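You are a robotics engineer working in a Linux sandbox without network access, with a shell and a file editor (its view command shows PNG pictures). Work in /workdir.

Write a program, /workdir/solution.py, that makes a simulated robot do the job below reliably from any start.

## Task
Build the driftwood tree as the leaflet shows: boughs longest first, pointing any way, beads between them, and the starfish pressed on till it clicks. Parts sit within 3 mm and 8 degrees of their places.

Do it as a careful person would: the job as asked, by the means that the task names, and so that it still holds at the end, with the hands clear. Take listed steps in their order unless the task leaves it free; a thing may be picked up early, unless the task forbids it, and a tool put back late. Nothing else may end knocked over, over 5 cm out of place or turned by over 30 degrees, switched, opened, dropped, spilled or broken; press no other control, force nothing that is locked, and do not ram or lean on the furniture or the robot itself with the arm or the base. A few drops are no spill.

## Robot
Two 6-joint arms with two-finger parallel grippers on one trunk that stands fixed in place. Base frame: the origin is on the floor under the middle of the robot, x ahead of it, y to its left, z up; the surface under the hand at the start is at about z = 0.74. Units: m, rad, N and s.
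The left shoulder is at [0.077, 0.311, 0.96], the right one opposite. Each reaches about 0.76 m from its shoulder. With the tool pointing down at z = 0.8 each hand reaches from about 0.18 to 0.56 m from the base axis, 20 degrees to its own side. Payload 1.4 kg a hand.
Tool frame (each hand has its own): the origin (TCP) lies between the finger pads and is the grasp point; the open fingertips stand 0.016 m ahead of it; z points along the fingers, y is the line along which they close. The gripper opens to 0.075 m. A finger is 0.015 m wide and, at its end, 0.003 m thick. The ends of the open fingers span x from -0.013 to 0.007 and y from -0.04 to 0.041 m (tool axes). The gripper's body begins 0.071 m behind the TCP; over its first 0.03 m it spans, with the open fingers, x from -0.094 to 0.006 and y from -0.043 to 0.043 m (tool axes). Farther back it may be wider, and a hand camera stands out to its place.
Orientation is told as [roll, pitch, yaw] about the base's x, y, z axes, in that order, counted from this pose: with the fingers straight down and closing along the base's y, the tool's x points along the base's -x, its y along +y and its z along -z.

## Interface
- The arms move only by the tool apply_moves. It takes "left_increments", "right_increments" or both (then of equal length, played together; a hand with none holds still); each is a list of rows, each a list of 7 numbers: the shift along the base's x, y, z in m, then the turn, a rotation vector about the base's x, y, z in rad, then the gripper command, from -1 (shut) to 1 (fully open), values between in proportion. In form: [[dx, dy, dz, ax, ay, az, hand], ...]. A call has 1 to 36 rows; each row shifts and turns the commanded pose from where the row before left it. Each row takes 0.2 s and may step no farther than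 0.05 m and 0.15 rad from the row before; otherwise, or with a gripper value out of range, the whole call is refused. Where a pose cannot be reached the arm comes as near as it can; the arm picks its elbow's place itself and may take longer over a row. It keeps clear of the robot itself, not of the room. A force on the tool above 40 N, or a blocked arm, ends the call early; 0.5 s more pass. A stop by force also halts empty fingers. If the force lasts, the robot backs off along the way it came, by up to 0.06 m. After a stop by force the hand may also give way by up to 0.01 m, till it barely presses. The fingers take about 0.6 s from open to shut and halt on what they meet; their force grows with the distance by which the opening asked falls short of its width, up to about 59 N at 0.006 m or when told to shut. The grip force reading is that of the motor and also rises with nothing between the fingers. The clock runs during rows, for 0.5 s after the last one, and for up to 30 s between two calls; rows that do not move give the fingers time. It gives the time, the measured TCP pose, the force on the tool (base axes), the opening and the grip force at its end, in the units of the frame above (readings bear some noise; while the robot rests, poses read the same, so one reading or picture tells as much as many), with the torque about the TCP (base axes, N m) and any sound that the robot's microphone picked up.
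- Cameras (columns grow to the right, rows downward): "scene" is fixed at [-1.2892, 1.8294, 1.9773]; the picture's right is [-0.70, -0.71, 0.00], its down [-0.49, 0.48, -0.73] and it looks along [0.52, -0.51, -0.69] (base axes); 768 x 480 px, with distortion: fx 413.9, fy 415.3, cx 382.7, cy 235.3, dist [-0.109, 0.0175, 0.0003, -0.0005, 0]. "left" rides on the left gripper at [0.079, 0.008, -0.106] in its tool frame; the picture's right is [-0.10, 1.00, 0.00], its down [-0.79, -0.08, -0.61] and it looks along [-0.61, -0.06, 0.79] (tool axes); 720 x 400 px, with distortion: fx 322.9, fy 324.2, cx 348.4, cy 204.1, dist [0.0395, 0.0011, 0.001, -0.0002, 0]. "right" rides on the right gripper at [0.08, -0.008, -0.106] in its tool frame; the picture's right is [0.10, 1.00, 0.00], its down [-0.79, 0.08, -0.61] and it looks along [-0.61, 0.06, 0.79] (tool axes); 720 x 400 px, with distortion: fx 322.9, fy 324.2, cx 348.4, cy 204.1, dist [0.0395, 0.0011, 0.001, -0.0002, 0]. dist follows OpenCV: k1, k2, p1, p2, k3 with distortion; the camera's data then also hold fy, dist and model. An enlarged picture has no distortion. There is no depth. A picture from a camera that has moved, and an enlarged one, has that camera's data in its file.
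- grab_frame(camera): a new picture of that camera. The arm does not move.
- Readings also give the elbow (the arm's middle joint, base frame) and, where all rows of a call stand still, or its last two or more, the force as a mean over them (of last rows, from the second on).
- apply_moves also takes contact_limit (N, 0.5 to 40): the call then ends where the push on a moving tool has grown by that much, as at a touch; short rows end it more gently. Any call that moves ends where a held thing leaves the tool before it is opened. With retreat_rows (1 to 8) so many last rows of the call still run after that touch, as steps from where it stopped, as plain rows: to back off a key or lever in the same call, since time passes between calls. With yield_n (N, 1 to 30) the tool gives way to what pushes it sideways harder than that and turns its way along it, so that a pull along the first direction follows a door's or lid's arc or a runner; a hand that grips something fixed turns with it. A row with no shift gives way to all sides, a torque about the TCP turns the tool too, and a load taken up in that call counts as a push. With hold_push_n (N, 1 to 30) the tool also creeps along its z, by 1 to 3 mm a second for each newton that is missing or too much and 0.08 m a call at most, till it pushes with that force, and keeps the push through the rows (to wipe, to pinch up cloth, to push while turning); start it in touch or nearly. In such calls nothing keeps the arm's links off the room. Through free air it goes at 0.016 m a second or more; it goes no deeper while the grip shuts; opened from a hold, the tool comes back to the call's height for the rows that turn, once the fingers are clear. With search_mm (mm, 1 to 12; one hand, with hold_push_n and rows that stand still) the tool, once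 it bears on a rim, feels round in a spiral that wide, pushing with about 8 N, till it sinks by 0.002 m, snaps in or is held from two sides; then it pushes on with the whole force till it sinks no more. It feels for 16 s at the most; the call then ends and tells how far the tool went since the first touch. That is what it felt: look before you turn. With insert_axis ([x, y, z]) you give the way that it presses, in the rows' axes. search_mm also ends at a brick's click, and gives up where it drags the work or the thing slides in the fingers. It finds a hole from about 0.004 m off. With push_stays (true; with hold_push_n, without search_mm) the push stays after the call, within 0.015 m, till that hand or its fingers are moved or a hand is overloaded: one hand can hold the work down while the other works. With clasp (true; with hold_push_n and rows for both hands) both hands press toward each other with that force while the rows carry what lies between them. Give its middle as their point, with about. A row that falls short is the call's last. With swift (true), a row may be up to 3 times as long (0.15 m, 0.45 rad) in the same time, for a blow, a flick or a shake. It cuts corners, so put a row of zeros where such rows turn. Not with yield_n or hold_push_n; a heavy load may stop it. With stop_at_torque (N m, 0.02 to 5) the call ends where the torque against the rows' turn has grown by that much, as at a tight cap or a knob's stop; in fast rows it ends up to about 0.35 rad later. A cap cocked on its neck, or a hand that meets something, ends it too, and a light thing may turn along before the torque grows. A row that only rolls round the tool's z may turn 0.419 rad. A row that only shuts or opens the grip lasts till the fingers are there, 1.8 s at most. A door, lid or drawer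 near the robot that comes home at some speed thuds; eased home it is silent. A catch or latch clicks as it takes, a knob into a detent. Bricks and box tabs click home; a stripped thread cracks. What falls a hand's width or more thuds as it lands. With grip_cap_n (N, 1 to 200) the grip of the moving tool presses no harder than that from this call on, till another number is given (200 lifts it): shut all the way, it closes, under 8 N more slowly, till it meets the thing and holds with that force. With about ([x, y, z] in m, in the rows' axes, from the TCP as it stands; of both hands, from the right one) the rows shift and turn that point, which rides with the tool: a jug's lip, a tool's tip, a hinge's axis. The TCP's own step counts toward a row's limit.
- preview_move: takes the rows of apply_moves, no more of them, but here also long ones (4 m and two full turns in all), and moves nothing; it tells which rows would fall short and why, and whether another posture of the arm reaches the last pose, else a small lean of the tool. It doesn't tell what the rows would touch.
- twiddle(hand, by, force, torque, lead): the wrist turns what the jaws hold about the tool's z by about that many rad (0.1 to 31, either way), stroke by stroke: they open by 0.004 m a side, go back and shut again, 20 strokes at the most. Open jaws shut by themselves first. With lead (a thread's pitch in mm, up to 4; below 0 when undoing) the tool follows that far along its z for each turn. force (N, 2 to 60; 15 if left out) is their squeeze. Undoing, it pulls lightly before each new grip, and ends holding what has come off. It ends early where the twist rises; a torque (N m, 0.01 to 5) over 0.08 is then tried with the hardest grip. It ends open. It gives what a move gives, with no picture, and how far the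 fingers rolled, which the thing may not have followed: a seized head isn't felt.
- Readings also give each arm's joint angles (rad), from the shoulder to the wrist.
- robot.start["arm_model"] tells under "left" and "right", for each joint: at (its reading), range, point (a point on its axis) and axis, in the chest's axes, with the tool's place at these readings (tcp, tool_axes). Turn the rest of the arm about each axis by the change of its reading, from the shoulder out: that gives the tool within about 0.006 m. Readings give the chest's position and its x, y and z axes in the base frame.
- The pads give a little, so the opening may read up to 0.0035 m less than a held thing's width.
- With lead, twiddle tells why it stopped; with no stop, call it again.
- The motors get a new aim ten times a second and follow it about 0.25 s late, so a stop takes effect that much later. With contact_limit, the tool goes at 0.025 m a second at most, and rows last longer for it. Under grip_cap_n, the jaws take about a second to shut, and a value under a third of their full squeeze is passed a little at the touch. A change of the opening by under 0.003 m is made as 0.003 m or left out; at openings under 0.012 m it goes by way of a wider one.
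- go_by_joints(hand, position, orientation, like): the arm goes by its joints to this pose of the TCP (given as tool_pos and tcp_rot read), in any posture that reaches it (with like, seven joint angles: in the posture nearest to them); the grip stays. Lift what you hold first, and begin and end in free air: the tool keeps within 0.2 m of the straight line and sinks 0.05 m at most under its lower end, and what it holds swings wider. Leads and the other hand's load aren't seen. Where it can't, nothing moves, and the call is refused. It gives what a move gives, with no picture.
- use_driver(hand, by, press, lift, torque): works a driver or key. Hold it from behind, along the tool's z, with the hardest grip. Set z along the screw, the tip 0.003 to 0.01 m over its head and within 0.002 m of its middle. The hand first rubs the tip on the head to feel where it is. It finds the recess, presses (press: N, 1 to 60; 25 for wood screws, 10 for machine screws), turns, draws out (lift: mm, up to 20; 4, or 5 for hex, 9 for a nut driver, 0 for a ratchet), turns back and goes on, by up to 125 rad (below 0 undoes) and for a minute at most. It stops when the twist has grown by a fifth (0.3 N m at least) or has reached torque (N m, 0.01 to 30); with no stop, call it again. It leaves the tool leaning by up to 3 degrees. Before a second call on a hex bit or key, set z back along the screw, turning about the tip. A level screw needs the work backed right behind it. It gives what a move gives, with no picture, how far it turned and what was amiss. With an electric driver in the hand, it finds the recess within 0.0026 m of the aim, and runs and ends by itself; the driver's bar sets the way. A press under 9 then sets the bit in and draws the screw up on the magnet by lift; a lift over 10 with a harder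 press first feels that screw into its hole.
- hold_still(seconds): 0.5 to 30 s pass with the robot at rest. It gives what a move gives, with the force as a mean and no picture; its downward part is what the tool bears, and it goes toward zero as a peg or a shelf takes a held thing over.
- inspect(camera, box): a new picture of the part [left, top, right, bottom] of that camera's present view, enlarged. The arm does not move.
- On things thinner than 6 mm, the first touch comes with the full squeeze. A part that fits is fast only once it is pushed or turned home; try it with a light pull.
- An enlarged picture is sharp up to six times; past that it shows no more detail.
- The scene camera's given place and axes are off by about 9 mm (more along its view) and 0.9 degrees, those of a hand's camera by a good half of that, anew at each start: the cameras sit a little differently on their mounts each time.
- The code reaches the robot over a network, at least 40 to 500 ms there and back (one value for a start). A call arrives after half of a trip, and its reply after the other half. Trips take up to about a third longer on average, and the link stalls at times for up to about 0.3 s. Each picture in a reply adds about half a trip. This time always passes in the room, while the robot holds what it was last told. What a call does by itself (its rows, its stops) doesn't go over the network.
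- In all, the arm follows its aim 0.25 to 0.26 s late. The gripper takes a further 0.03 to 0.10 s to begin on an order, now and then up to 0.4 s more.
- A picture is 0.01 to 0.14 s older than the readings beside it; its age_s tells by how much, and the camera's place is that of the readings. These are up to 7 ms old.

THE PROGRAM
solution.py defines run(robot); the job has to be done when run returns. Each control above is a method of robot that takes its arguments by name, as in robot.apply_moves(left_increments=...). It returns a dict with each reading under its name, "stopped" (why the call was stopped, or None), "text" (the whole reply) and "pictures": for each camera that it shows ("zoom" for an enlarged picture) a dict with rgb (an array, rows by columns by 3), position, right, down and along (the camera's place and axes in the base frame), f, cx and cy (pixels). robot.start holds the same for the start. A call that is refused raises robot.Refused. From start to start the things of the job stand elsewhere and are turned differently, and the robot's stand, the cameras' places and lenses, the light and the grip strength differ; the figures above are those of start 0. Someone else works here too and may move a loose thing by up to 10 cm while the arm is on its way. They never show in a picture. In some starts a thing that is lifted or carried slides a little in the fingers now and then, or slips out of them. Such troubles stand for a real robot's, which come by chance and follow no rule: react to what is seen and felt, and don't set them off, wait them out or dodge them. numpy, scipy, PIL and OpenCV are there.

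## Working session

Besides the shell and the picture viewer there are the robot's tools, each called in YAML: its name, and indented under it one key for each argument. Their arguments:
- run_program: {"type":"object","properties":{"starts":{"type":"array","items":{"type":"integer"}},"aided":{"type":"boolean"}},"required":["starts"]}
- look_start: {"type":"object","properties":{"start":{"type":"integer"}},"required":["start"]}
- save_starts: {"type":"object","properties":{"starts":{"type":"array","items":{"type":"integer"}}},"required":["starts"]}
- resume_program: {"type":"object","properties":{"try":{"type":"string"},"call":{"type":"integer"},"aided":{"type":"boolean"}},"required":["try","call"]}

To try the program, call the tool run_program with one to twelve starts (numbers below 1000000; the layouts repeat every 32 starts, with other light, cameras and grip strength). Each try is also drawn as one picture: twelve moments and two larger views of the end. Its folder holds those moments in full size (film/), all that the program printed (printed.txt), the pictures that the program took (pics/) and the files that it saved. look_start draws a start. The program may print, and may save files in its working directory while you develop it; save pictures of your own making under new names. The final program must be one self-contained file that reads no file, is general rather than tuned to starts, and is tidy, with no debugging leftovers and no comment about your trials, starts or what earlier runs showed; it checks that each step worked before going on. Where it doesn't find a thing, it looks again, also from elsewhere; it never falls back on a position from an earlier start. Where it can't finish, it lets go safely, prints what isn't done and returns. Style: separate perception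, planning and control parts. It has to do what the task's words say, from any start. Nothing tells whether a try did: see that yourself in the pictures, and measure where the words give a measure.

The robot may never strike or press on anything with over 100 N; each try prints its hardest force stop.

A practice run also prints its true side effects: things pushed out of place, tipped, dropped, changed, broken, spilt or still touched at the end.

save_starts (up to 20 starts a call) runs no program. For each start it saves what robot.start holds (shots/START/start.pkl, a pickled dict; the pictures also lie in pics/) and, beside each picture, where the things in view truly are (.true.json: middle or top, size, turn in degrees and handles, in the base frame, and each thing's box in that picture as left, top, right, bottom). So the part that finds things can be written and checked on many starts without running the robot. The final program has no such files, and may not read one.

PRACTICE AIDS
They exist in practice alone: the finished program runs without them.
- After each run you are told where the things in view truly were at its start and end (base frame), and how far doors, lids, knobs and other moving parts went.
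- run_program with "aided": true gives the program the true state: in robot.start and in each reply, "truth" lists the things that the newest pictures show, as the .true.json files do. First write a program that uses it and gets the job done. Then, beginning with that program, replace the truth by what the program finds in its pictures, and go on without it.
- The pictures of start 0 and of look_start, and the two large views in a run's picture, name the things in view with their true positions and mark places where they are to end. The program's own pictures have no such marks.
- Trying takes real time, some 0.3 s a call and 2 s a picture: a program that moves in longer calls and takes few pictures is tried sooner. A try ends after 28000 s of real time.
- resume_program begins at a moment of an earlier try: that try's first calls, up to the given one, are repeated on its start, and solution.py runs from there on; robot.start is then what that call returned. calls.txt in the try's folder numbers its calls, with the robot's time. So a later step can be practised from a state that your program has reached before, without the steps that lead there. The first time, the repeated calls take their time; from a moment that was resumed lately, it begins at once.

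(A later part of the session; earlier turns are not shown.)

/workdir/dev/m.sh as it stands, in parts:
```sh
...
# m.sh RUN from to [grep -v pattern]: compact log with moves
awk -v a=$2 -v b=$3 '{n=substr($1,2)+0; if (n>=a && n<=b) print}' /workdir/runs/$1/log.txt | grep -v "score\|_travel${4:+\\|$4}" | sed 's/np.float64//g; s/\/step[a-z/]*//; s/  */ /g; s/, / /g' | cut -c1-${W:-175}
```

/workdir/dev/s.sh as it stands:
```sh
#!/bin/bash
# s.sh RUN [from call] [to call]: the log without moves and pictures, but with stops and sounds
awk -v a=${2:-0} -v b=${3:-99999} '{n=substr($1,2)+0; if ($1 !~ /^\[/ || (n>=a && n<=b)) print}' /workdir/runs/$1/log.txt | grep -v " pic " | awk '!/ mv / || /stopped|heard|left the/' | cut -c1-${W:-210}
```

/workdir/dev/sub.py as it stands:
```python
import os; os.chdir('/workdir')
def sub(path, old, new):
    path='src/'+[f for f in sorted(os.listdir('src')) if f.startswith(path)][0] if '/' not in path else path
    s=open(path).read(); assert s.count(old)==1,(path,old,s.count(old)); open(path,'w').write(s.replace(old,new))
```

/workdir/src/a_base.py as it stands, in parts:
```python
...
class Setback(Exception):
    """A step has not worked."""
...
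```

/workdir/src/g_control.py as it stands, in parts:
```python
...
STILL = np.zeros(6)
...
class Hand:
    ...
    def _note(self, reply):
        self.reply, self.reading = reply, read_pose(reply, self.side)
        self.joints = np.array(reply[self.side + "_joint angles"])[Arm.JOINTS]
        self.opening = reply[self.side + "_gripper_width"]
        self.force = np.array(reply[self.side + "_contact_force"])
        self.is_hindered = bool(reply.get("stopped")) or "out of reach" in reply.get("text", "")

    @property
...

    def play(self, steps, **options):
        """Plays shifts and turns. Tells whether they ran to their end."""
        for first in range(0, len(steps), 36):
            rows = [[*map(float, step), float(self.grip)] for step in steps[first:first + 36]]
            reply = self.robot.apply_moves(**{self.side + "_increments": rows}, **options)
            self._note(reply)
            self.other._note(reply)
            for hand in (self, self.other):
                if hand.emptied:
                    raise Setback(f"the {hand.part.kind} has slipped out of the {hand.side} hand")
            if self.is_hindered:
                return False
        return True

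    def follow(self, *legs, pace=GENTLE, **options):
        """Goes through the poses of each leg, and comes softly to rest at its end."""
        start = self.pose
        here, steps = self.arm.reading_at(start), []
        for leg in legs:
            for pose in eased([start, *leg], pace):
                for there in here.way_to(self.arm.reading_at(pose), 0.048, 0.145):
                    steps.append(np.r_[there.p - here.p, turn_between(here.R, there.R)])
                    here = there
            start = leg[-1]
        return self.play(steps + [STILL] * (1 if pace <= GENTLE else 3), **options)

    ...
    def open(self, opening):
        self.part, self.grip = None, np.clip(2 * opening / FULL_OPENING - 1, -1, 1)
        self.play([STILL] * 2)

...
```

run_program:
  starts: [65,66,69,72,76,77,107,112]
  aided: true

```text
start 65: the program ran to its end; ended at 2104 s after 671 calls; force stops 0; side effects: none; picture: runs/048_start65/film.png
truly, at the start (base frame, m): driftwood bough middle [0.484, -0.268, 0.755], turned 0.0 degrees; teal glass bead middle [0.456, 0.223, 0.754], turned -87.0 degrees; driftwood bough middle [0.453, 0.396, 0.755], turned 1.0 degrees; teal glass bead middle [0.411, -0.208, 0.754], turned -92.0 degrees; driftwood bough middle [0.485, 0.282, 0.755], turned 4.0 degrees; teal glass bead middle [0.365, 0.335, 0.754], turned -87.0 degrees; driftwood bough middle [0.523, -0.154, 0.755], turned 0.0 degrees; green glass bead middle [0.403, -0.15, 0.754], turned -92.0 degrees; driftwood bough middle [0.531, -0.211, 0.755], turned -4.0 degrees; green glass bead middle [0.364, 0.277, 0.754], turned -87.0 degrees; driftwood bough middle [0.51, 0.341, 0.755], turned 4.0 degrees; white glass bead middle [0.42,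 0.337, 0.754], turned -87.0 degrees; driftwood bough middle [0.551, -0.097, 0.755], turned 0.0 degrees; white glass bead middle [0.391, 0.22, 0.754], turned -87.0 degrees; driftwood bough middle [0.533, 0.226, 0.755], turned 1.0 degrees; starfish topper middle [0.39, -0.091, 0.756], turned 174.0 degrees
truly, at the end (base frame, m): driftwood bough middle [0.458, 0.045, 0.777], turned 44.0 degrees; teal glass bead middle [0.458, 0.044, 0.816], turned -98.0 degrees; driftwood bough middle [0.458, 0.045, 0.803], turned -32.0 degrees; teal glass bead middle [0.458, 0.044, 0.841], turned -67.0 degrees; driftwood bough middle [0.458, 0.045, 0.829], turned -35.0 degrees; teal glass bead middle [0.458, 0.045, 0.79], turned -129.0 degrees; driftwood bough middle [0.458, 0.045, 0.854], turned 39.0 degrees; green glass bead middle [0.458, 0.045, 0.893], turned -71.0 degrees; driftwood bough middle [0.457, 0.045, 0.88], turned 43.0 degrees; green glass bead middle [0.458, 0.045, 0.867], turned -116.0 degrees; driftwood bough middle [0.458, 0.044, 0.906], turned -33.0 degrees; white glass bead middle [0.458, 0.045, 0.945], turned -127.0 degrees; driftwood bough middle [0.457, 0.045, 0.932], turned 48.0 degrees; white glass bead middle [0.458, 0.045, 0.919], turned -106.0 degrees; driftwood bough middle [0.457, 0.045, 0.958], turned -30.0 degrees; starfish topper middle [0.458, 0.045, 1.003], turned 47.0 degrees
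With 15 parts on the rod: the star has slipped out of the left hand.
With 15 parts on the rod: the starfish has not clicked home.
The tree is built, and the starfish has clicked home.

start 66: the program ran to its end; ended at 1706 s after 619 calls; force stops 0; side effects: none; picture: runs/048_start66/film.png
truly, at the start (base frame, m): driftwood bough middle [0.505, -0.323, 0.755], turned -9.0 degrees; teal glass bead middle [0.523, 0.151, 0.754], turned -84.0 degrees; driftwood bough middle [0.51, 0.324, 0.755], turned 4.0 degrees; teal glass bead middle [0.442, -0.252, 0.754], turned -101.0 degrees; driftwood bough middle [0.549, 0.212, 0.755], turned 7.0 degrees; teal glass bead middle [0.426, 0.258, 0.754], turned -84.0 degrees; driftwood bough middle [0.562, -0.217, 0.755], turned -9.0 degrees; green glass bead middle [0.444, -0.193, 0.754], turned -101.0 degrees; driftwood bough middle [0.56, -0.275, 0.755], turned -13.0 degrees; green glass bead middle [0.428, 0.2, 0.754], turned -84.0 degrees; driftwood bough middle [0.571, 0.272, 0.755], turned 7.0 degrees; white glass bead middle [0.481, 0.263, 0.754], turned -84.0 degrees; driftwood bough middle [0.599, -0.165, 0.755], turned -9.0 degrees; white glass bead middle [0.458, 0.144, 0.754], turned -84.0 degrees; driftwood bough middle [0.599, 0.158, 0.755], turned 4.0 degrees; starfish topper middle [0.433, -0.137, 0.756], turned -172.0 degrees
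truly, at the end (base frame, m): driftwood bough middle [0.507, -0.005, 0.777], turned 35.0 degrees; teal glass bead middle [0.508, -0.006, 0.841], turned -102.0 degrees; driftwood bough middle [0.508, -0.005, 0.803], turned -33.0 degrees; teal glass bead middle [0.508, -0.005, 0.79], turned -75.0 degrees; driftwood bough middle [0.509, -0.005, 0.829], turned -36.0 degrees; teal glass bead middle [0.509, -0.005, 0.816], turned -108.0 degrees; driftwood bough middle [0.508, -0.005, 0.854], turned 30.0 degrees; green glass bead middle [0.508, -0.004, 0.867], turned -126.0 degrees; driftwood bough middle [0.507, -0.004, 0.88], turned 35.0 degrees; green glass bead middle [0.509, -0.005, 0.893], turned -103.0 degrees; driftwood bough middle [0.508, -0.005, 0.906], turned -35.0 degrees; white glass bead middle [0.508, -0.005, 0.945], turned -112.0 degrees; driftwood bough middle [0.508, -0.005, 0.932], turned 37.0 degrees; white glass bead middle [0.508, -0.005, 0.919], turned -98.0 degrees; driftwood bough middle [0.508, -0.005, 0.958], turned -32.0 degrees; starfish topper middle [0.508, -0.006, 1.003], turned 119.0 degrees
The tree is built, and the starfish has clicked home.

start 69: the program ran to its end; ended at 1650 s after 559 calls; force stops 0; side effects: none; picture: runs/048_start69/film.png
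truly, at the start (base frame, m): driftwood bough middle [0.547, -0.327, 0.755], turned 5.0 degrees; teal glass bead middle [0.504, 0.201, 0.754], turned -91.0 degrees; driftwood bough middle [0.511, 0.375, 0.755], turned -3.0 degrees; teal glass bead middle [0.468, -0.274, 0.754], turned -87.0 degrees; driftwood bough middle [0.537, 0.259, 0.755], turned 0.0 degrees; teal glass bead middle [0.421, 0.318, 0.754], turned -91.0 degrees; driftwood bough middle [0.576, -0.21, 0.755], turned 5.0 degrees; green glass bead middle [0.455, -0.217, 0.754], turned -87.0 degrees; driftwood bough middle [0.588, -0.267, 0.755], turned 1.0 degrees; green glass bead middle [0.416, 0.26, 0.754], turned -91.0 degrees; driftwood bough middle [0.566, 0.316, 0.755], turned 0.0 degrees; white glass bead middle [0.476, 0.318, 0.754], turned -91.0 degrees; driftwood bough middle [0.601, -0.134, 0.755], turned 16.0 degrees; white glass bead middle [0.458, 0.195, 0.754], turned -157.0 degrees; driftwood bough middle [0.581, 0.2, 0.755], turned -3.0 degrees; starfish topper middle [0.429, -0.081, 0.748], turned 98.0 degrees
truly, at the end (base frame, m): driftwood bough middle [0.507, 0.046, 0.777], turned 40.0 degrees; teal glass bead middle [0.508, 0.045, 0.841], turned -106.0 degrees; driftwood bough middle [0.507, 0.045, 0.803], turned -28.0 degrees; teal glass bead middle [0.508, 0.046, 0.79], turned -53.0 degrees; driftwood bough middle [0.508, 0.044, 0.829], turned -31.0 degrees; teal glass bead middle [0.509, 0.045, 0.816], turned -123.0 degrees; driftwood bough middle [0.508, 0.045, 0.854], turned 34.0 degrees; green glass bead middle [0.507, 0.045, 0.867], turned -61.0 degrees; driftwood bough middle [0.507, 0.046, 0.88], turned 38.0 degrees; green glass bead middle [0.508, 0.045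, 0.893], turned -112.0 degrees; driftwood bough middle [0.508, 0.045, 0.906], turned -28.0 degrees; white glass bead middle [0.508, 0.045, 0.945], turned -123.0 degrees; driftwood bough middle [0.508, 0.045, 0.932], turned 38.0 degrees; white glass bead middle [0.508, 0.045, 0.919], turned -172.0 degrees; driftwood bough middle [0.508, 0.045, 0.958], turned -29.0 degrees; starfish topper middle [0.508, 0.045, 1.003], turned 123.0 degrees
The tree is built, and the starfish has clicked home.

start 72: the program ran to its end; ended at 1756 s after 598 calls; force stops 0; side effects: none; picture: runs/048_start72/film.png
truly, at the start (base frame, m): driftwood bough middle [0.468, -0.297, 0.755], turned 1.0 degrees; teal glass bead middle [0.436, 0.223, 0.754], turned -94.0 degrees; driftwood bough middle [0.454, 0.396, 0.755], turned -6.0 degrees; teal glass bead middle [0.394, -0.239, 0.754], turned -91.0 degrees; driftwood bough middle [0.472, 0.279, 0.755], turned -3.0 degrees; teal glass bead middle [0.36, 0.345, 0.754], turned -94.0 degrees; driftwood bough middle [0.506, -0.182, 0.755], turned 1.0 degrees; green glass bead middle [0.385, -0.18, 0.754], turned -91.0 degrees; driftwood bough middle [0.514, -0.24, 0.755], turned -3.0 degrees; green glass bead middle [0.351, 0.287, 0.754], turned -94.0 degrees; driftwood bough middle [0.504, 0.334, 0.755], turned -3.0 degrees; white glass bead middle [0.414, 0.341, 0.754], turned -94.0 degrees; driftwood bough middle [0.533, -0.124, 0.755], turned 1.0 degrees; white glass bead middle [0.371, 0.228, 0.754], turned -94.0 degrees; driftwood bough middle [0.512, 0.217, 0.755], turned -6.0 degrees; starfish topper middle [0.446, -0.106, 0.756], turned 109.0 degrees
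truly, at the end (base frame, m): driftwood bough middle [0.458, 0.046, 0.777], turned 45.0 degrees; teal glass bead middle [0.458, 0.045, 0.79], turned -116.0 degrees; driftwood bough middle [0.458, 0.044, 0.803], turned -33.0 degrees; teal glass bead middle [0.459, 0.045, 0.816], turned -60.0 degrees; driftwood bough middle [0.458, 0.044, 0.829], turned -35.0 degrees; teal glass bead middle [0.457, 0.045, 0.841], turned -145.0 degrees; driftwood bough middle [0.459, 0.045, 0.854], turned 39.0 degrees; driftwood bough middle [0.457, 0.045, 0.88], turned 43.0 degrees; green glass bead middle [0.458, 0.045, 0.867], turned -126.0 degrees; driftwood bough middle [0.458, 0.044, 0.906], turned -32.0 degrees; white glass bead middle [0.458, 0.044, 0.945], turned -144.0 degrees; driftwood bough middle [0.458, 0.045, 0.932], turned 46.0 degrees; white glass bead middle [0.458, 0.046, 0.919], turned -114.0 degrees; driftwood bough middle [0.458, 0.044, 0.958], turned -32.0 degrees; starfish topper middle [0.458, 0.045, 1.003], turned 131.0 degrees; left driftwood board middle [0.447, 0.309, 0.744], turned -94.0 degrees
With 0 parts on the rod: the bough's hole and the rod are not to be seen together.
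The tree is built, and the starfish has clicked home.

start 76: the program ran to its end; ended at 1808 s after 634 calls; force stops 0; side effects: none; picture: runs/048_start76/film.png
truly, at the start (base frame, m): driftwood bough middle [0.51, -0.239, 0.755], turned 0.0 degrees; teal glass bead middle [0.483, 0.266, 0.754], turned -100.0 degrees; driftwood bough middle [0.518, 0.436, 0.755], turned -12.0 degrees; teal glass bead middle [0.45, -0.184, 0.754], turned -148.0 degrees; driftwood bough middle [0.525, 0.317, 0.755], turned -9.0 degrees; teal glass bead middle [0.419, 0.394, 0.754], turned -100.0 degrees; driftwood bough middle [0.55, -0.126, 0.755], turned 0.0 degrees; green glass bead middle [0.436, -0.13, 0.754], turned 48.0 degrees; driftwood bough middle [0.557, -0.183, 0.755], turned -4.0 degrees; green glass bead middle [0.405, 0.338, 0.754], turned -100.0 degrees; driftwood bough middle [0.562, 0.37, 0.755], turned -9.0 degrees; white glass bead middle [0.473, 0.385, 0.754], turned -100.0 degrees; driftwood bough middle [0.579, -0.069, 0.755], turned 0.0 degrees; white glass bead middle [0.409, 0.262, 0.754], turned -67.0 degrees; driftwood bough middle [0.559, 0.252, 0.755], turned -12.0 degrees; starfish topper middle [0.408, -0.064, 0.756], turned -3.0 degrees
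truly, at the end (base frame, m): driftwood bough middle [0.508, 0.095, 0.777], turned 44.0 degrees; teal glass bead middle [0.508, 0.096, 0.816], turned -115.0 degrees; driftwood bough middle [0.507, 0.095, 0.803], turned -23.0 degrees; teal glass bead middle [0.509, 0.095, 0.841], turned -121.0 degrees; driftwood bough middle [0.508, 0.095, 0.829], turned -25.0 degrees; teal glass bead middle [0.508, 0.095, 0.79], turned -138.0 degrees; driftwood bough middle [0.507, 0.095, 0.854], turned 38.0 degrees; green glass bead middle [0.508, 0.094, 0.893], turned 78.0 degrees; driftwood bough middle [0.508, 0.095, 0.88], turned 40.0 degrees; green glass bead middle [0.509, 0.095, 0.867], turned -136.0 degrees; driftwood bough middle [0.508, 0.094, 0.906], turned -23.0 degrees; white glass bead middle [0.508, 0.095, 0.945], turned -137.0 degrees; driftwood bough middle [0.508, 0.095, 0.932], turned -23.0 degrees; white glass bead middle [0.508, 0.095, 0.919], turned -91.0 degrees; driftwood bough middle [0.508, 0.095, 0.958], turned -24.0 degrees; starfish topper middle [0.508, 0.095, 1.003], turned 47.0 degrees
With 4 parts on the rod: the bough has slipped out of the left hand.
With 9 parts on the rod: the green is not where it was.
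The tree is built, and the starfish has clicked home.

start 77: the program ran to its end; ended at 1754 s after 605 calls; force stops 0; side effects: none; picture: runs/048_start77/film.png
truly, at the start (base frame, m): driftwood bough middle [0.48, -0.278, 0.755], turned 0.0 degrees; teal glass bead middle [0.437, 0.202, 0.754], turned -100.0 degrees; driftwood bough middle [0.471, 0.372, 0.755], turned -12.0 degrees; teal glass bead middle [0.408, -0.218, 0.754], turned -92.0 degrees; driftwood bough middle [0.478, 0.254, 0.755], turned -9.0 degrees; teal glass bead middle [0.372, 0.33, 0.754], turned -100.0 degrees; driftwood bough middle [0.521, -0.165, 0.755], turned 0.0 degrees; green glass bead middle [0.4, -0.159, 0.754], turned -92.0 degrees; driftwood bough middle [0.528, -0.222, 0.755], turned -4.0 degrees; green glass bead middle [0.359, 0.274, 0.754], turned -100.0 degrees; driftwood bough middle [0.515, 0.306, 0.755], turned -9.0 degrees; white glass bead middle [0.427, 0.321, 0.754], turned -100.0 degrees; driftwood bough middle [0.549, -0.108, 0.755], turned 0.0 degrees; white glass bead middle [0.373, 0.213, 0.754], turned -100.0 degrees; driftwood bough middle [0.513, 0.189, 0.755], turned -12.0 degrees; starfish topper middle [0.414, -0.088, 0.756], turned -61.0 degrees
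truly, at the end (base frame, m): driftwood bough middle [0.458, 0.046, 0.777], turned 44.0 degrees; teal glass bead middle [0.457, 0.045, 0.816], turned -118.0 degrees; driftwood bough middle [0.457, 0.044, 0.803], turned -32.0 degrees; teal glass bead middle [0.458, 0.045, 0.841], turned -66.0 degrees; driftwood bough middle [0.458, 0.045, 0.829], turned -35.0 degrees; teal glass bead middle [0.458, 0.046, 0.79], turned -141.0 degrees; driftwood bough middle [0.458, 0.045, 0.854], turned 39.0 degrees; green glass bead middle [0.458, 0.045, 0.893], turned -72.0 degrees; driftwood bough middle [0.457, 0.046, 0.88], turned 44.0 degrees; green glass bead middle [0.458, 0.044, 0.867], turned -128.0 degrees; driftwood bough middle [0.458, 0.045, 0.906], turned -31.0 degrees; white glass bead middle [0.459, 0.045, 0.919], turned -137.0 degrees; driftwood bough middle [0.458, 0.045, 0.932], turned 45.0 degrees; white glass bead middle [0.458, 0.045, 0.945], turned -116.0 degrees; driftwood bough middle [0.458, 0.044, 0.958], turned -32.0 degrees; starfish topper middle [0.458, 0.045, 1.003], turned 54.0 degrees
With 11 parts on the rod: the white's hole and the rod are not to be seen together.
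The tree is built, and the starfish has clicked home.

start 107: the program ran to its end; ended at 1681 s after 555 calls; force stops 0; side effects: none; picture: runs/048_start107/film.png
truly, at the start (base frame, m): driftwood bough middle [0.418, -0.136, 0.755], turned 2.0 degrees; teal glass bead middle [0.41, 0.355, 0.754], turned -92.0 degrees; driftwood bough middle [0.42, 0.528, 0.755], turned -4.0 degrees; teal glass bead middle [0.343, -0.079, 0.754], turned -90.0 degrees; driftwood bough middle [0.443, 0.412, 0.755], turned -1.0 degrees; teal glass bead middle [0.328, 0.473, 0.754], turned -92.0 degrees; driftwood bough middle [0.454, -0.021, 0.755], turned 2.0 degrees; green glass bead middle [0.352, -0.032, 0.754], turned -69.0 degrees; driftwood bough middle [0.463, -0.079, 0.755], turned -2.0 degrees; green glass bead middle [0.322, 0.416, 0.754], turned -92.0 degrees; driftwood bough middle [0.473, 0.469, 0.755], turned -1.0 degrees; white glass bead middle [0.383, 0.472, 0.754], turned -92.0 degrees; driftwood bough middle [0.48, 0.037, 0.755], turned 2.0 degrees; white glass bead middle [0.345, 0.357, 0.754], turned -92.0 degrees; driftwood bough middle [0.486, 0.352, 0.755], turned -4.0 degrees; starfish topper middle [0.378, 0.073, 0.753], turned -161.0 degrees
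truly, at the end (base frame, m): driftwood bough middle [0.409, 0.195, 0.777], turned -15.0 degrees; teal glass bead middle [0.408, 0.195, 0.841], turned -121.0 degrees; driftwood bough middle [0.408, 0.195, 0.803], turned -17.0 degrees; teal glass bead middle [0.409, 0.195, 0.79], turned -52.0 degrees; driftwood bough middle [0.409, 0.195, 0.829], turned -19.0 degrees; teal glass bead middle [0.409, 0.195, 0.816], turned -140.0 degrees; driftwood bough middle [0.408, 0.195, 0.854], turned -21.0 degrees; green glass bead middle [0.408, 0.196, 0.867], turned -41.0 degrees; driftwood bough middle [0.409, 0.196, 0.88], turned -16.0 degrees; green glass bead middle [0.408, 0.195, 0.893], turned -148.0 degrees; driftwood bough middle [0.408, 0.194, 0.906], turned -16.0 degrees; white glass bead middle [0.408, 0.195, 0.945], turned -128.0 degrees; driftwood bough middle [0.408, 0.195, 0.932], turned -15.0 degrees; white glass bead middle [0.409, 0.195, 0.919], turned -128.0 degrees; driftwood bough middle [0.408, 0.194, 0.958], turned -17.0 degrees; starfish topper middle [0.408, 0.194, 1.003], turned 76.0 degrees
The tree is built, and the starfish has clicked home.

start 112: the program ran to its end; ended at 2044 s after 653 calls; force stops 0; side effects: none; picture: runs/048_start112/film.png
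truly, at the start (base frame, m): driftwood bough middle [0.53, -0.199, 0.755], turned 3.0 degrees; teal glass bead middle [0.51, 0.318, 0.754], turned -95.0 degrees; driftwood bough middle [0.53, 0.491, 0.755], turned -7.0 degrees; teal glass bead middle [0.47, -0.147, 0.754], turned -120.0 degrees; driftwood bough middle [0.547, 0.373, 0.755], turned -4.0 degrees; teal glass bead middle [0.436, 0.441, 0.754], turned -95.0 degrees; driftwood bough middle [0.565, -0.083, 0.755], turned 3.0 degrees; green glass bead middle [0.444, -0.084, 0.754], turned -89.0 degrees; driftwood bough middle [0.575, -0.141, 0.755], turned -1.0 degrees; green glass bead middle [0.427, 0.384, 0.754], turned -95.0 degrees; driftwood bough middle [0.58, 0.429, 0.755], turned -4.0 degrees; white glass bead middle [0.49, 0.436, 0.754], turned -95.0 degrees; driftwood bough middle [0.59, -0.025, 0.755], turned 3.0 degrees; white glass bead middle [0.446, 0.324, 0.754], turned -95.0 degrees; driftwood bough middle [0.595, 0.297, 0.755], turned 98.0 degrees; starfish topper middle [0.399, -0.036, 0.752], turned 50.0 degrees
truly, at the end (base frame, m): driftwood bough middle [0.507, 0.145, 0.777], turned 47.0 degrees; teal glass bead middle [0.508, 0.145, 0.816], turned -131.0 degrees; driftwood bough middle [0.508, 0.145, 0.803], turned -19.0 degrees; teal glass bead middle [0.508, 0.145, 0.841], turned -86.0 degrees; driftwood bough middle [0.508, 0.145, 0.829], turned -21.0 degrees; teal glass bead middle [0.508, 0.144, 0.79], turned -132.0 degrees; driftwood bough middle [0.508, 0.145, 0.854], turned -23.0 degrees; green glass bead middle [0.509, 0.145, 0.893], turned -63.0 degrees; driftwood bough middle [0.508, 0.145, 0.88], turned 158.0 degrees; green glass bead middle [0.508, 0.146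, 0.867], turned -132.0 degrees; driftwood bough middle [0.508, 0.145, 0.906], turned -18.0 degrees; white glass bead middle [0.508, 0.145, 0.919], turned -132.0 degrees; driftwood bough middle [0.508, 0.145, 0.932], turned -18.0 degrees; white glass bead middle [0.508, 0.146, 0.945], turned -121.0 degrees; driftwood bough middle [0.508, 0.146, 0.958], turned 161.0 degrees; starfish topper middle [0.508, 0.144, 1.003], turned 82.0 degrees
With 11 parts on the rod: the fingers have no good grip on the white.
The tree is built, and the starfish has clicked home.
```

```bash
cd /workdir; n=$(grep -m1 "plan 15" runs/048_start65/log.txt | sed 's/^\[\([0-9]*\)\].*/\1/'); W=150 dev/s.sh 048_start65 $n | grep -v "refit\|gauge " | sed 's/np.float64//g; s/  */ /g' | head -50
```

```text
[507] stack 15 -4.0
[507] truth ('bough', [0.457, 0.045, 0.958], -30.0, 0)
[507] plan 15 star 0.030 [ 0.3791 -0.0859 0.754 ] right False [ 0.0077 0. -0.0303]
[532] plan 15 star 0.030 [0.2884 0.1919 0.7486] left True [ 0.0081 0. -0.028 ]
[545] mv l 14 take/carry_out d [ 0.1 1.1 60.3] p [0.2727, 0.179, 0.7982] F [1.4, -0.7, 0.0] w 0.0137 0.0 stopped in row 10 (left hand): the held thi
[546] SETBACK the star has slipped out of the left hand
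[550] upright 0.33 [ 4.1669 -15.0012 -16.5328] 0.9585673131972128 71.81575643294585
[556] press 20 False False
[559] SETBACK the starfish has not clicked home
[636] plan 15 star 0.030 [0.2778 0.1917 0.7476] left True [ 0.0082 0. -0.028 ]
[651] lean 0.69 [ 2.0079 -1.262 -4.1232] [0.8408 1.9621]
[651] truth ('topper', [0.458, 0.045, 1.041], 49.0, 2)
[653] score 0.75 / 0.30
[653] score 0.76 / 0.11
[655] score 0.45 / 0.30
[655] score 0.62 / 0.11
[655] offset [-0.7907 0.5007 20.3681]
[655] truth ('topper', [0.458, 0.046, 1.041], 49.0, 2)
[656] lower [0.8563 0.2214 2.7928]
[661] upright 0.73 [-1.7517 0.4298 -2.1 ] 0.9958301673199126 146.78683883270696
[667] mv l 21 _bear_down/press/press_star/step d [ 2.4 -2.8 31.2] p [0.4611, 0.0343, 1.0487] F [0.4, 0.4, 0.5] w 0.0258 0.1 heard: snap
[667] press 20 True True
[671] cpu 135.33452862599998
```

```bash
cd /workdir && sed -n '/^\[540\]/,/^\[549\]/p' runs/048_start65/log.txt | sed 's/  */ /g; s/stopped in.*the held/STOP held/' | cut -c1-150; grep -A1 -B7 "SETBACK" runs/048_start112/log.txt | grep -v " pic " | sed 's/  */ /g' | cut -c1-140;  grep -B4 "SETBACK.*slipped" runs/048_start76/log.txt | sed 's/  */ /g' | cut -c1-170
```

```text
[540] mv l 4 arrive/take d [-1.8 0.3 -0. ] p [0.2739, 0.1783, 0.7799] F [2.0, -2.2, -1.2] w 0.0619 0.1
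[541] mv l 9 arrive/take d [ -0.3 -1.1 -22.6] p [0.2739, 0.1773, 0.7602] F [0.5, -0.1, 1.4] w 0.0619 0.1
[542] mv l 4 arrive/take d [-0.3 -0.1 -2.9] p [0.2741, 0.1775, 0.7599] F [0.3, 0.4, 3.8] w 0.0619 0.1
[543] mv l 4 arrive/take d [-0.5 -0.3 -2.6] p [0.2742, 0.1773, 0.7597] F [0.8, -0.3, 5.2] w 0.0619 0.0
[544] mv l 2 close_on/take/carry_out/step d [0. 0. 0.] p [0.2752, 0.1744, 0.7582] F [1.1, -0.6, 3.8] w 0.0424 10.9
[545] mv l 14 take/carry_out d [ 0.1 1.1 60.3] p [0.2727, 0.179, 0.7982] F [1.4, -0.7, 0.0] w 0.0137 0.0 STOP held thing left the tool; the commanded 
[546] mv l 36 _travel/reach/go d [ 150.1 -118.3 264.8] p [0.4212, 0.0608, 1.0629] F [-0.4, -0.2, -0.1] w 0.0 17.1
[546] SETBACK the star has slipped out of the left hand
[547] mv l 2 open/let_go/free_hands/step d [0. 0. 0.] p [0.4216, 0.0603, 1.0626] F [-0.9, 1.4, -0.6] w 0.0619 0.2
[548] mv l 13 withdraw/let_go d [-41.7 27.9 0. ] p [0.3813, 0.0875, 1.0646] F [0.3, 0.3, -0.1] w 0.0619 0.1
[549] mv l 9 _travel/reach/look_at d [-26.1 5.5 -36.8] p [0.355, 0.0933, 1.0264] F [0.0, -1.0, 0.0] w 0.0619 0.0
[422] mv l 11 arrive/take d [ 16.4 2.6 -34. ] p [0.4408, 0.3271, 0.7971] F [0.2, 0.0, 0.3] w 0.0439 0.1
[423] mv l 9 arrive/take d [ 1.6 -1.2 -24.4] p [0.4442, 0.3273, 0.7742] F [-0.5, -0.1, 0.8] w 0.0439 0.0
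[424] mv l 4 arrive/take d [-1.8 -1.4 -1.5] p [0.4446, 0.326, 0.7733] F [-0.8, 0.2, 0.0] w 0.0439 0.0
[425] mv l 4 arrive/take d [-2.2 -0.1 -0.1] p [0.4442, 0.3263, 0.7734] F [1.0, 0.6, -0.1] w 0.0439 0.1
[426] mv l 2 close_on/take/carry_out/step d [0. 0. 0.] p [0.4437, 0.3249, 0.7732] F [-0.7, 0.3, 0.2] w 0.0 16.3
[427] mv l 2 open/take/carry_out/step d [0. 0. 0.] p [0.4436, 0.3258, 0.7734] F [0.0, -0.1, 0.7] w 0.0439 0.2
[427] SETBACK the fingers have no good grip on the white
[428] mv l 14 free_hands/step d [-0.4 -0.4 60.8] p [0.4392, 0.3249, 0.8288] F [-0.1, -0.3, -0.1] w 0.0439 0.2
[191] mv l 4 arrive/take d [-0.7 -1.9 0.1] p [0.4817, 0.3251, 0.7838] F [-0.1, 0.1, 0.8] w 0.0445 0.1
[192] mv l 9 arrive/take d [ 0.3 0.4 -24.6] p [0.4816, 0.3253, 0.7597] F [-0.6, -0.1, 0.5] w 0.0445 0.0
[193] mv l 2 close_on/take/carry_out/step d [0. 0. 0.] p [0.4829, 0.3253, 0.7603] F [-0.4, 0.5, 0.4] w 0.0218 53.5
[194] mv l 14 take/carry_out d [-0.2 0.5 60.2] p [0.4797, 0.325, 0.7993] F [0.5, 0.5, -1.5] w 0.0 40.3 stopped in row 9 (left hand): the held thing left the tool; the com
[194] SETBACK the bough has slipped out of the left hand
```

```bash
cd /workdir && python3 - <<'E'
exec(open('/workdir/dev/sub.py').read())
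s=open('/workdir/src/g_control.py').read()
a=s.index('    def play('); b=s.index('    def follow(')
s=s[:a]+'''    def _send(self, steps, **options):
        rows = [[*map(float, step), float(self.grip)] for step in steps]
        reply = self.robot.apply_moves(**{self.side + "_increments": rows}, **options)
        self._note(reply)
        self.other._note(reply)
        for hand in (self, self.other):
            if hand.emptied:
                raise Setback(f"the {hand.part.kind} has slipped out of the {hand.side} hand")
        return not (reply["stopped"] or "out of reach" in reply["text"])

    def play(self, steps, **options):
        """Plays shifts and turns. Tells whether they ran to their end."""
        ran = all(self._send(steps[first:first + 36], **options) for first in range(0, len(steps), 36))
        if not ran and self.part and not self.holds_well:
            self._send([STILL] * 3)  # a stop halts the fingers too; if they are empty, they close now
        return ran

'''+s[b:]
open('/workdir/src/g_control.py','w').write(s)
sub('g_','''        self.is_hindered = bool(reply.get("stopped")) or "out of reach" in reply.get("text", "")
''','')
E
grep -n "is_hindered" src/*.py; for s in 72 77; do grep -B14 -A14 "SETBACK" runs/048_start$s/log.txt | grep "score\|truth\| rod\|gauge \|SETB\|offset" | grep -v " pic \| mv " | sed 's/np.float64//g; s/  */ /g' | cut -c1-130 | tr '\n' ';'; echo; done; grep "plan 11" runs/048_start112/log.txt | cut -c1-80; cat src/b_vheld.py
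```

```text
[95] score 0.74 / 0.30;[95] score 0.03 / 0.11;[97] score 0.78 / 0.30;[97] score 0.06 / 0.11;[99] score 0.76 / 0.30;[99] score 0.09 / 0.11;[101] score 0.44 / 0.30;[101] score 0.06 / 0.11;[101] SETBACK the bough's hole and the rod are not to be seen together;
[425] gauge right hd 43 tip off [-0.9 2.1 -1.9] way [ 0.1 0.6 13.8] m 0.4 0.6;[427] score 0.55 / 0.30;[427] score 0.09 / 0.11;[429] score 0.59 / 0.30;[429] score 0.17 / 0.11;[429] gauge right hd 53 tip off [-1.1 1.9 -2. ] way [ 0.2 0.6 13.8] m 0.2 1.0;[430] score 0.58 / 0.30;[430] score 0.19 / 0.11;[430] gauge right hd 53 tip off [-1.1 1.8 -1.9] way [ 0.2 0.6 13.8] m 0.2 0.8;[430] SETBACK the white's hole and the rod are not to be seen together;[443] score 0.66 / 0.30;
[416] plan 11 white 0.030 [0.4331 0.3258 0.76  ] left True [-0.0058 -0.0004  0.0
[439] plan 11 white 0.030 [0.4781 0.4388 0.76  ] left True [-0.0055 -0.0018  0.0


def facing_sheet(view, centre, half, step):
    """An upright patch of a view, square to the line of sight."""
    sight = unit(centre - view.camera.p)
    right = unit(np.cross(sight, UP))
    return Sheet(view, centre, np.cross(sight, right), right, half, step, hidden=[])


def mean_over(image, area):
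    return cv2.filter2D(image, -1, (area / area.sum()).astype(np.float32), borderType=cv2.BORDER_REPLICATE)


def best_pixel(view, sheet, response, reach, threshold):
    """Where a response is highest within `reach` of the sheet's middle; None if it stays under the threshold."""
    response = response * (np.hypot(*np.meshgrid(sheet.v, sheet.u)) < reach)
    'L' in globals() and L('    score %.2f / %.2f' % (response.max(), threshold))  # DEV
    if response.max() < threshold:
        return None
    return view.project(sheet.place(*np.unravel_index(response.argmax(), response.shape)))


def find_rod_tip(view, guess, reach, shaft):
    """The pixel of the rod's tip near `guess`, by the outline of its cone and of so much of its shaft; or None."""
    sheet = facing_sheet(view, guess, (reach + shaft + ROD_CONE, reach + 0.005), 0.0002)
    squash = np.sqrt(1 - unit(guess - view.camera.p)[2] ** 2)
    along, across = np.gradient(blurred(sheet.tones, 0.9), axis=(0, 1))
    count = round((shaft + ROD_CONE) * squash / sheet.step)
    down, right = np.mgrid[-count:count + 1, -25:26] * sheet.step
    down /= squash
    width = np.interp(down, [0, ROD_CONE], [ROD_FLAT, ROD_RADIUS])
    sides = []
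    for sense in (1, -1):
        parts = []
        for low, high, slope in ((0.0, ROD_CONE, (ROD_RADIUS - ROD_FLAT) / ROD_CONE), (ROD_CONE, np.inf, 0.0)):
            change = across - sense * slope * along
            strength = np.hypot(change.mean(2), 1.5 * (change[..., 0] - change[..., 2]))
            strength /= strength + 0.04
            on, beside = (mean_over(strength, (down >= low) & (down < high) & (abs(sense * right - width - gap) < 0.00015)) for gap in (0, 0.0012))
            parts.append(on - beside)
        beyond = mean_over(strength, (down < 0.001) & (down > -0.003) & (abs(sense * right - ROD_RADIUS) < 0.00015))
        sides.append((parts[0] + parts[1]) / 2 - 0.3 * beyond)
    expected = np.interp(np.hypot(*np.meshgrid(sheet.v, sheet.u)), [0.004, 0.007], [0.12, 0])  # there a faint outline will do
    return best_pixel(view, sheet, 0.6 * np.minimum(*sides) + 0.2 * sum(sides) + expected, reach, 0.3)


def find_slanted_hole(view, guess, reach):
    """The pixel of a hole near `guess` that is seen at a low angle: a dark oval in an even face; or None."""
    sheet = facing_sheet(view, guess, (reach + 0.005, reach + 0.007), 0.0002)
    tones = np.dstack([sheet.tones.max(2), np.ptp(sheet.tones, axis=2)])  # brightness and colourfulness
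    down, right = np.mgrid[-20:21, -30:31] * sheet.step
    steepness = abs(unit(view.camera.p - guess)[2])
    response = np.zeros(sheet.seen.shape)
    for squash, slant in itertools.product(np.maximum(steepness + np.array([-0.08, 0.0, 0.1]), 0.08), (-0.1, 0.0, 0.1)):
        high = down - slant * right
        core, inner, near, far = (np.hypot(right / (HOLE_RADIUS + gap), high / max(HOLE_RADIUS * squash + gap, 1e-4)) < 1 for gap in (-0.001, -0.0002, 0.0002, 0.0009))
        sectors = np.arctan2(high / squash, right) // (60 * DEG) % 6
        rim = np.array([mean_over(tones, far & ~near & (sectors == k)) for k in range(6)])
        pit = np.array([mean_over(tones[..., 0], inner & ~core & (sectors == k)) for k in range(6)])
        response = np.maximum(response, (rim[..., 0] - pit).min(0) - np.ptp(rim, axis=0) @ [0.3, 0.5])
    return best_pixel(view, sheet, response, reach, 0.11)


def solve_offset(measures):
    """The offset that fits these measures, each a direction and the distance along it; None if they are too few or disagree."""
    directions, distances = np.array([each[0] for each in measures]).reshape(-1, 3), np.array([each[1] for each in measures])
    if np.linalg.eigvalsh(directions.T @ directions)[0] < 0.14:
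        return None
    offset = np.linalg.lstsq(directions, distances, rcond=None)[0]
    return offset if np.linalg.norm(directions @ offset - distances) < 0.0015 else None
```

```bash
cd /workdir; wc -l src/*.py; cat dev/build.sh; ls
```

```text
   285 src/a_base.py
    70 src/b_vheld.py
   318 src/b_views.py
   143 src/b_wstar.py
   112 src/c_calib.py
   168 src/d_bench.py
   146 src/e_plan.py
   256 src/f_moves.py
   217 src/g_control.py
   241 src/h_scout.py
   250 src/i_job.py
  2206 total
#!/bin/bash
# build.sh [dev files...]: src + dev files -> solution.py; without dev files the lines marked DEV are left out
cd /workdir
if [ $# -eq 0 ]; then cat src/*.py | grep -v '# DEV$' > solution.py; else cat src/*.py "$@" > solution.py; fi
python3 -m py_compile solution.py && wc -l solution.py
__pycache__
dev
pics
runs
shots
solution.py
src
start0
```

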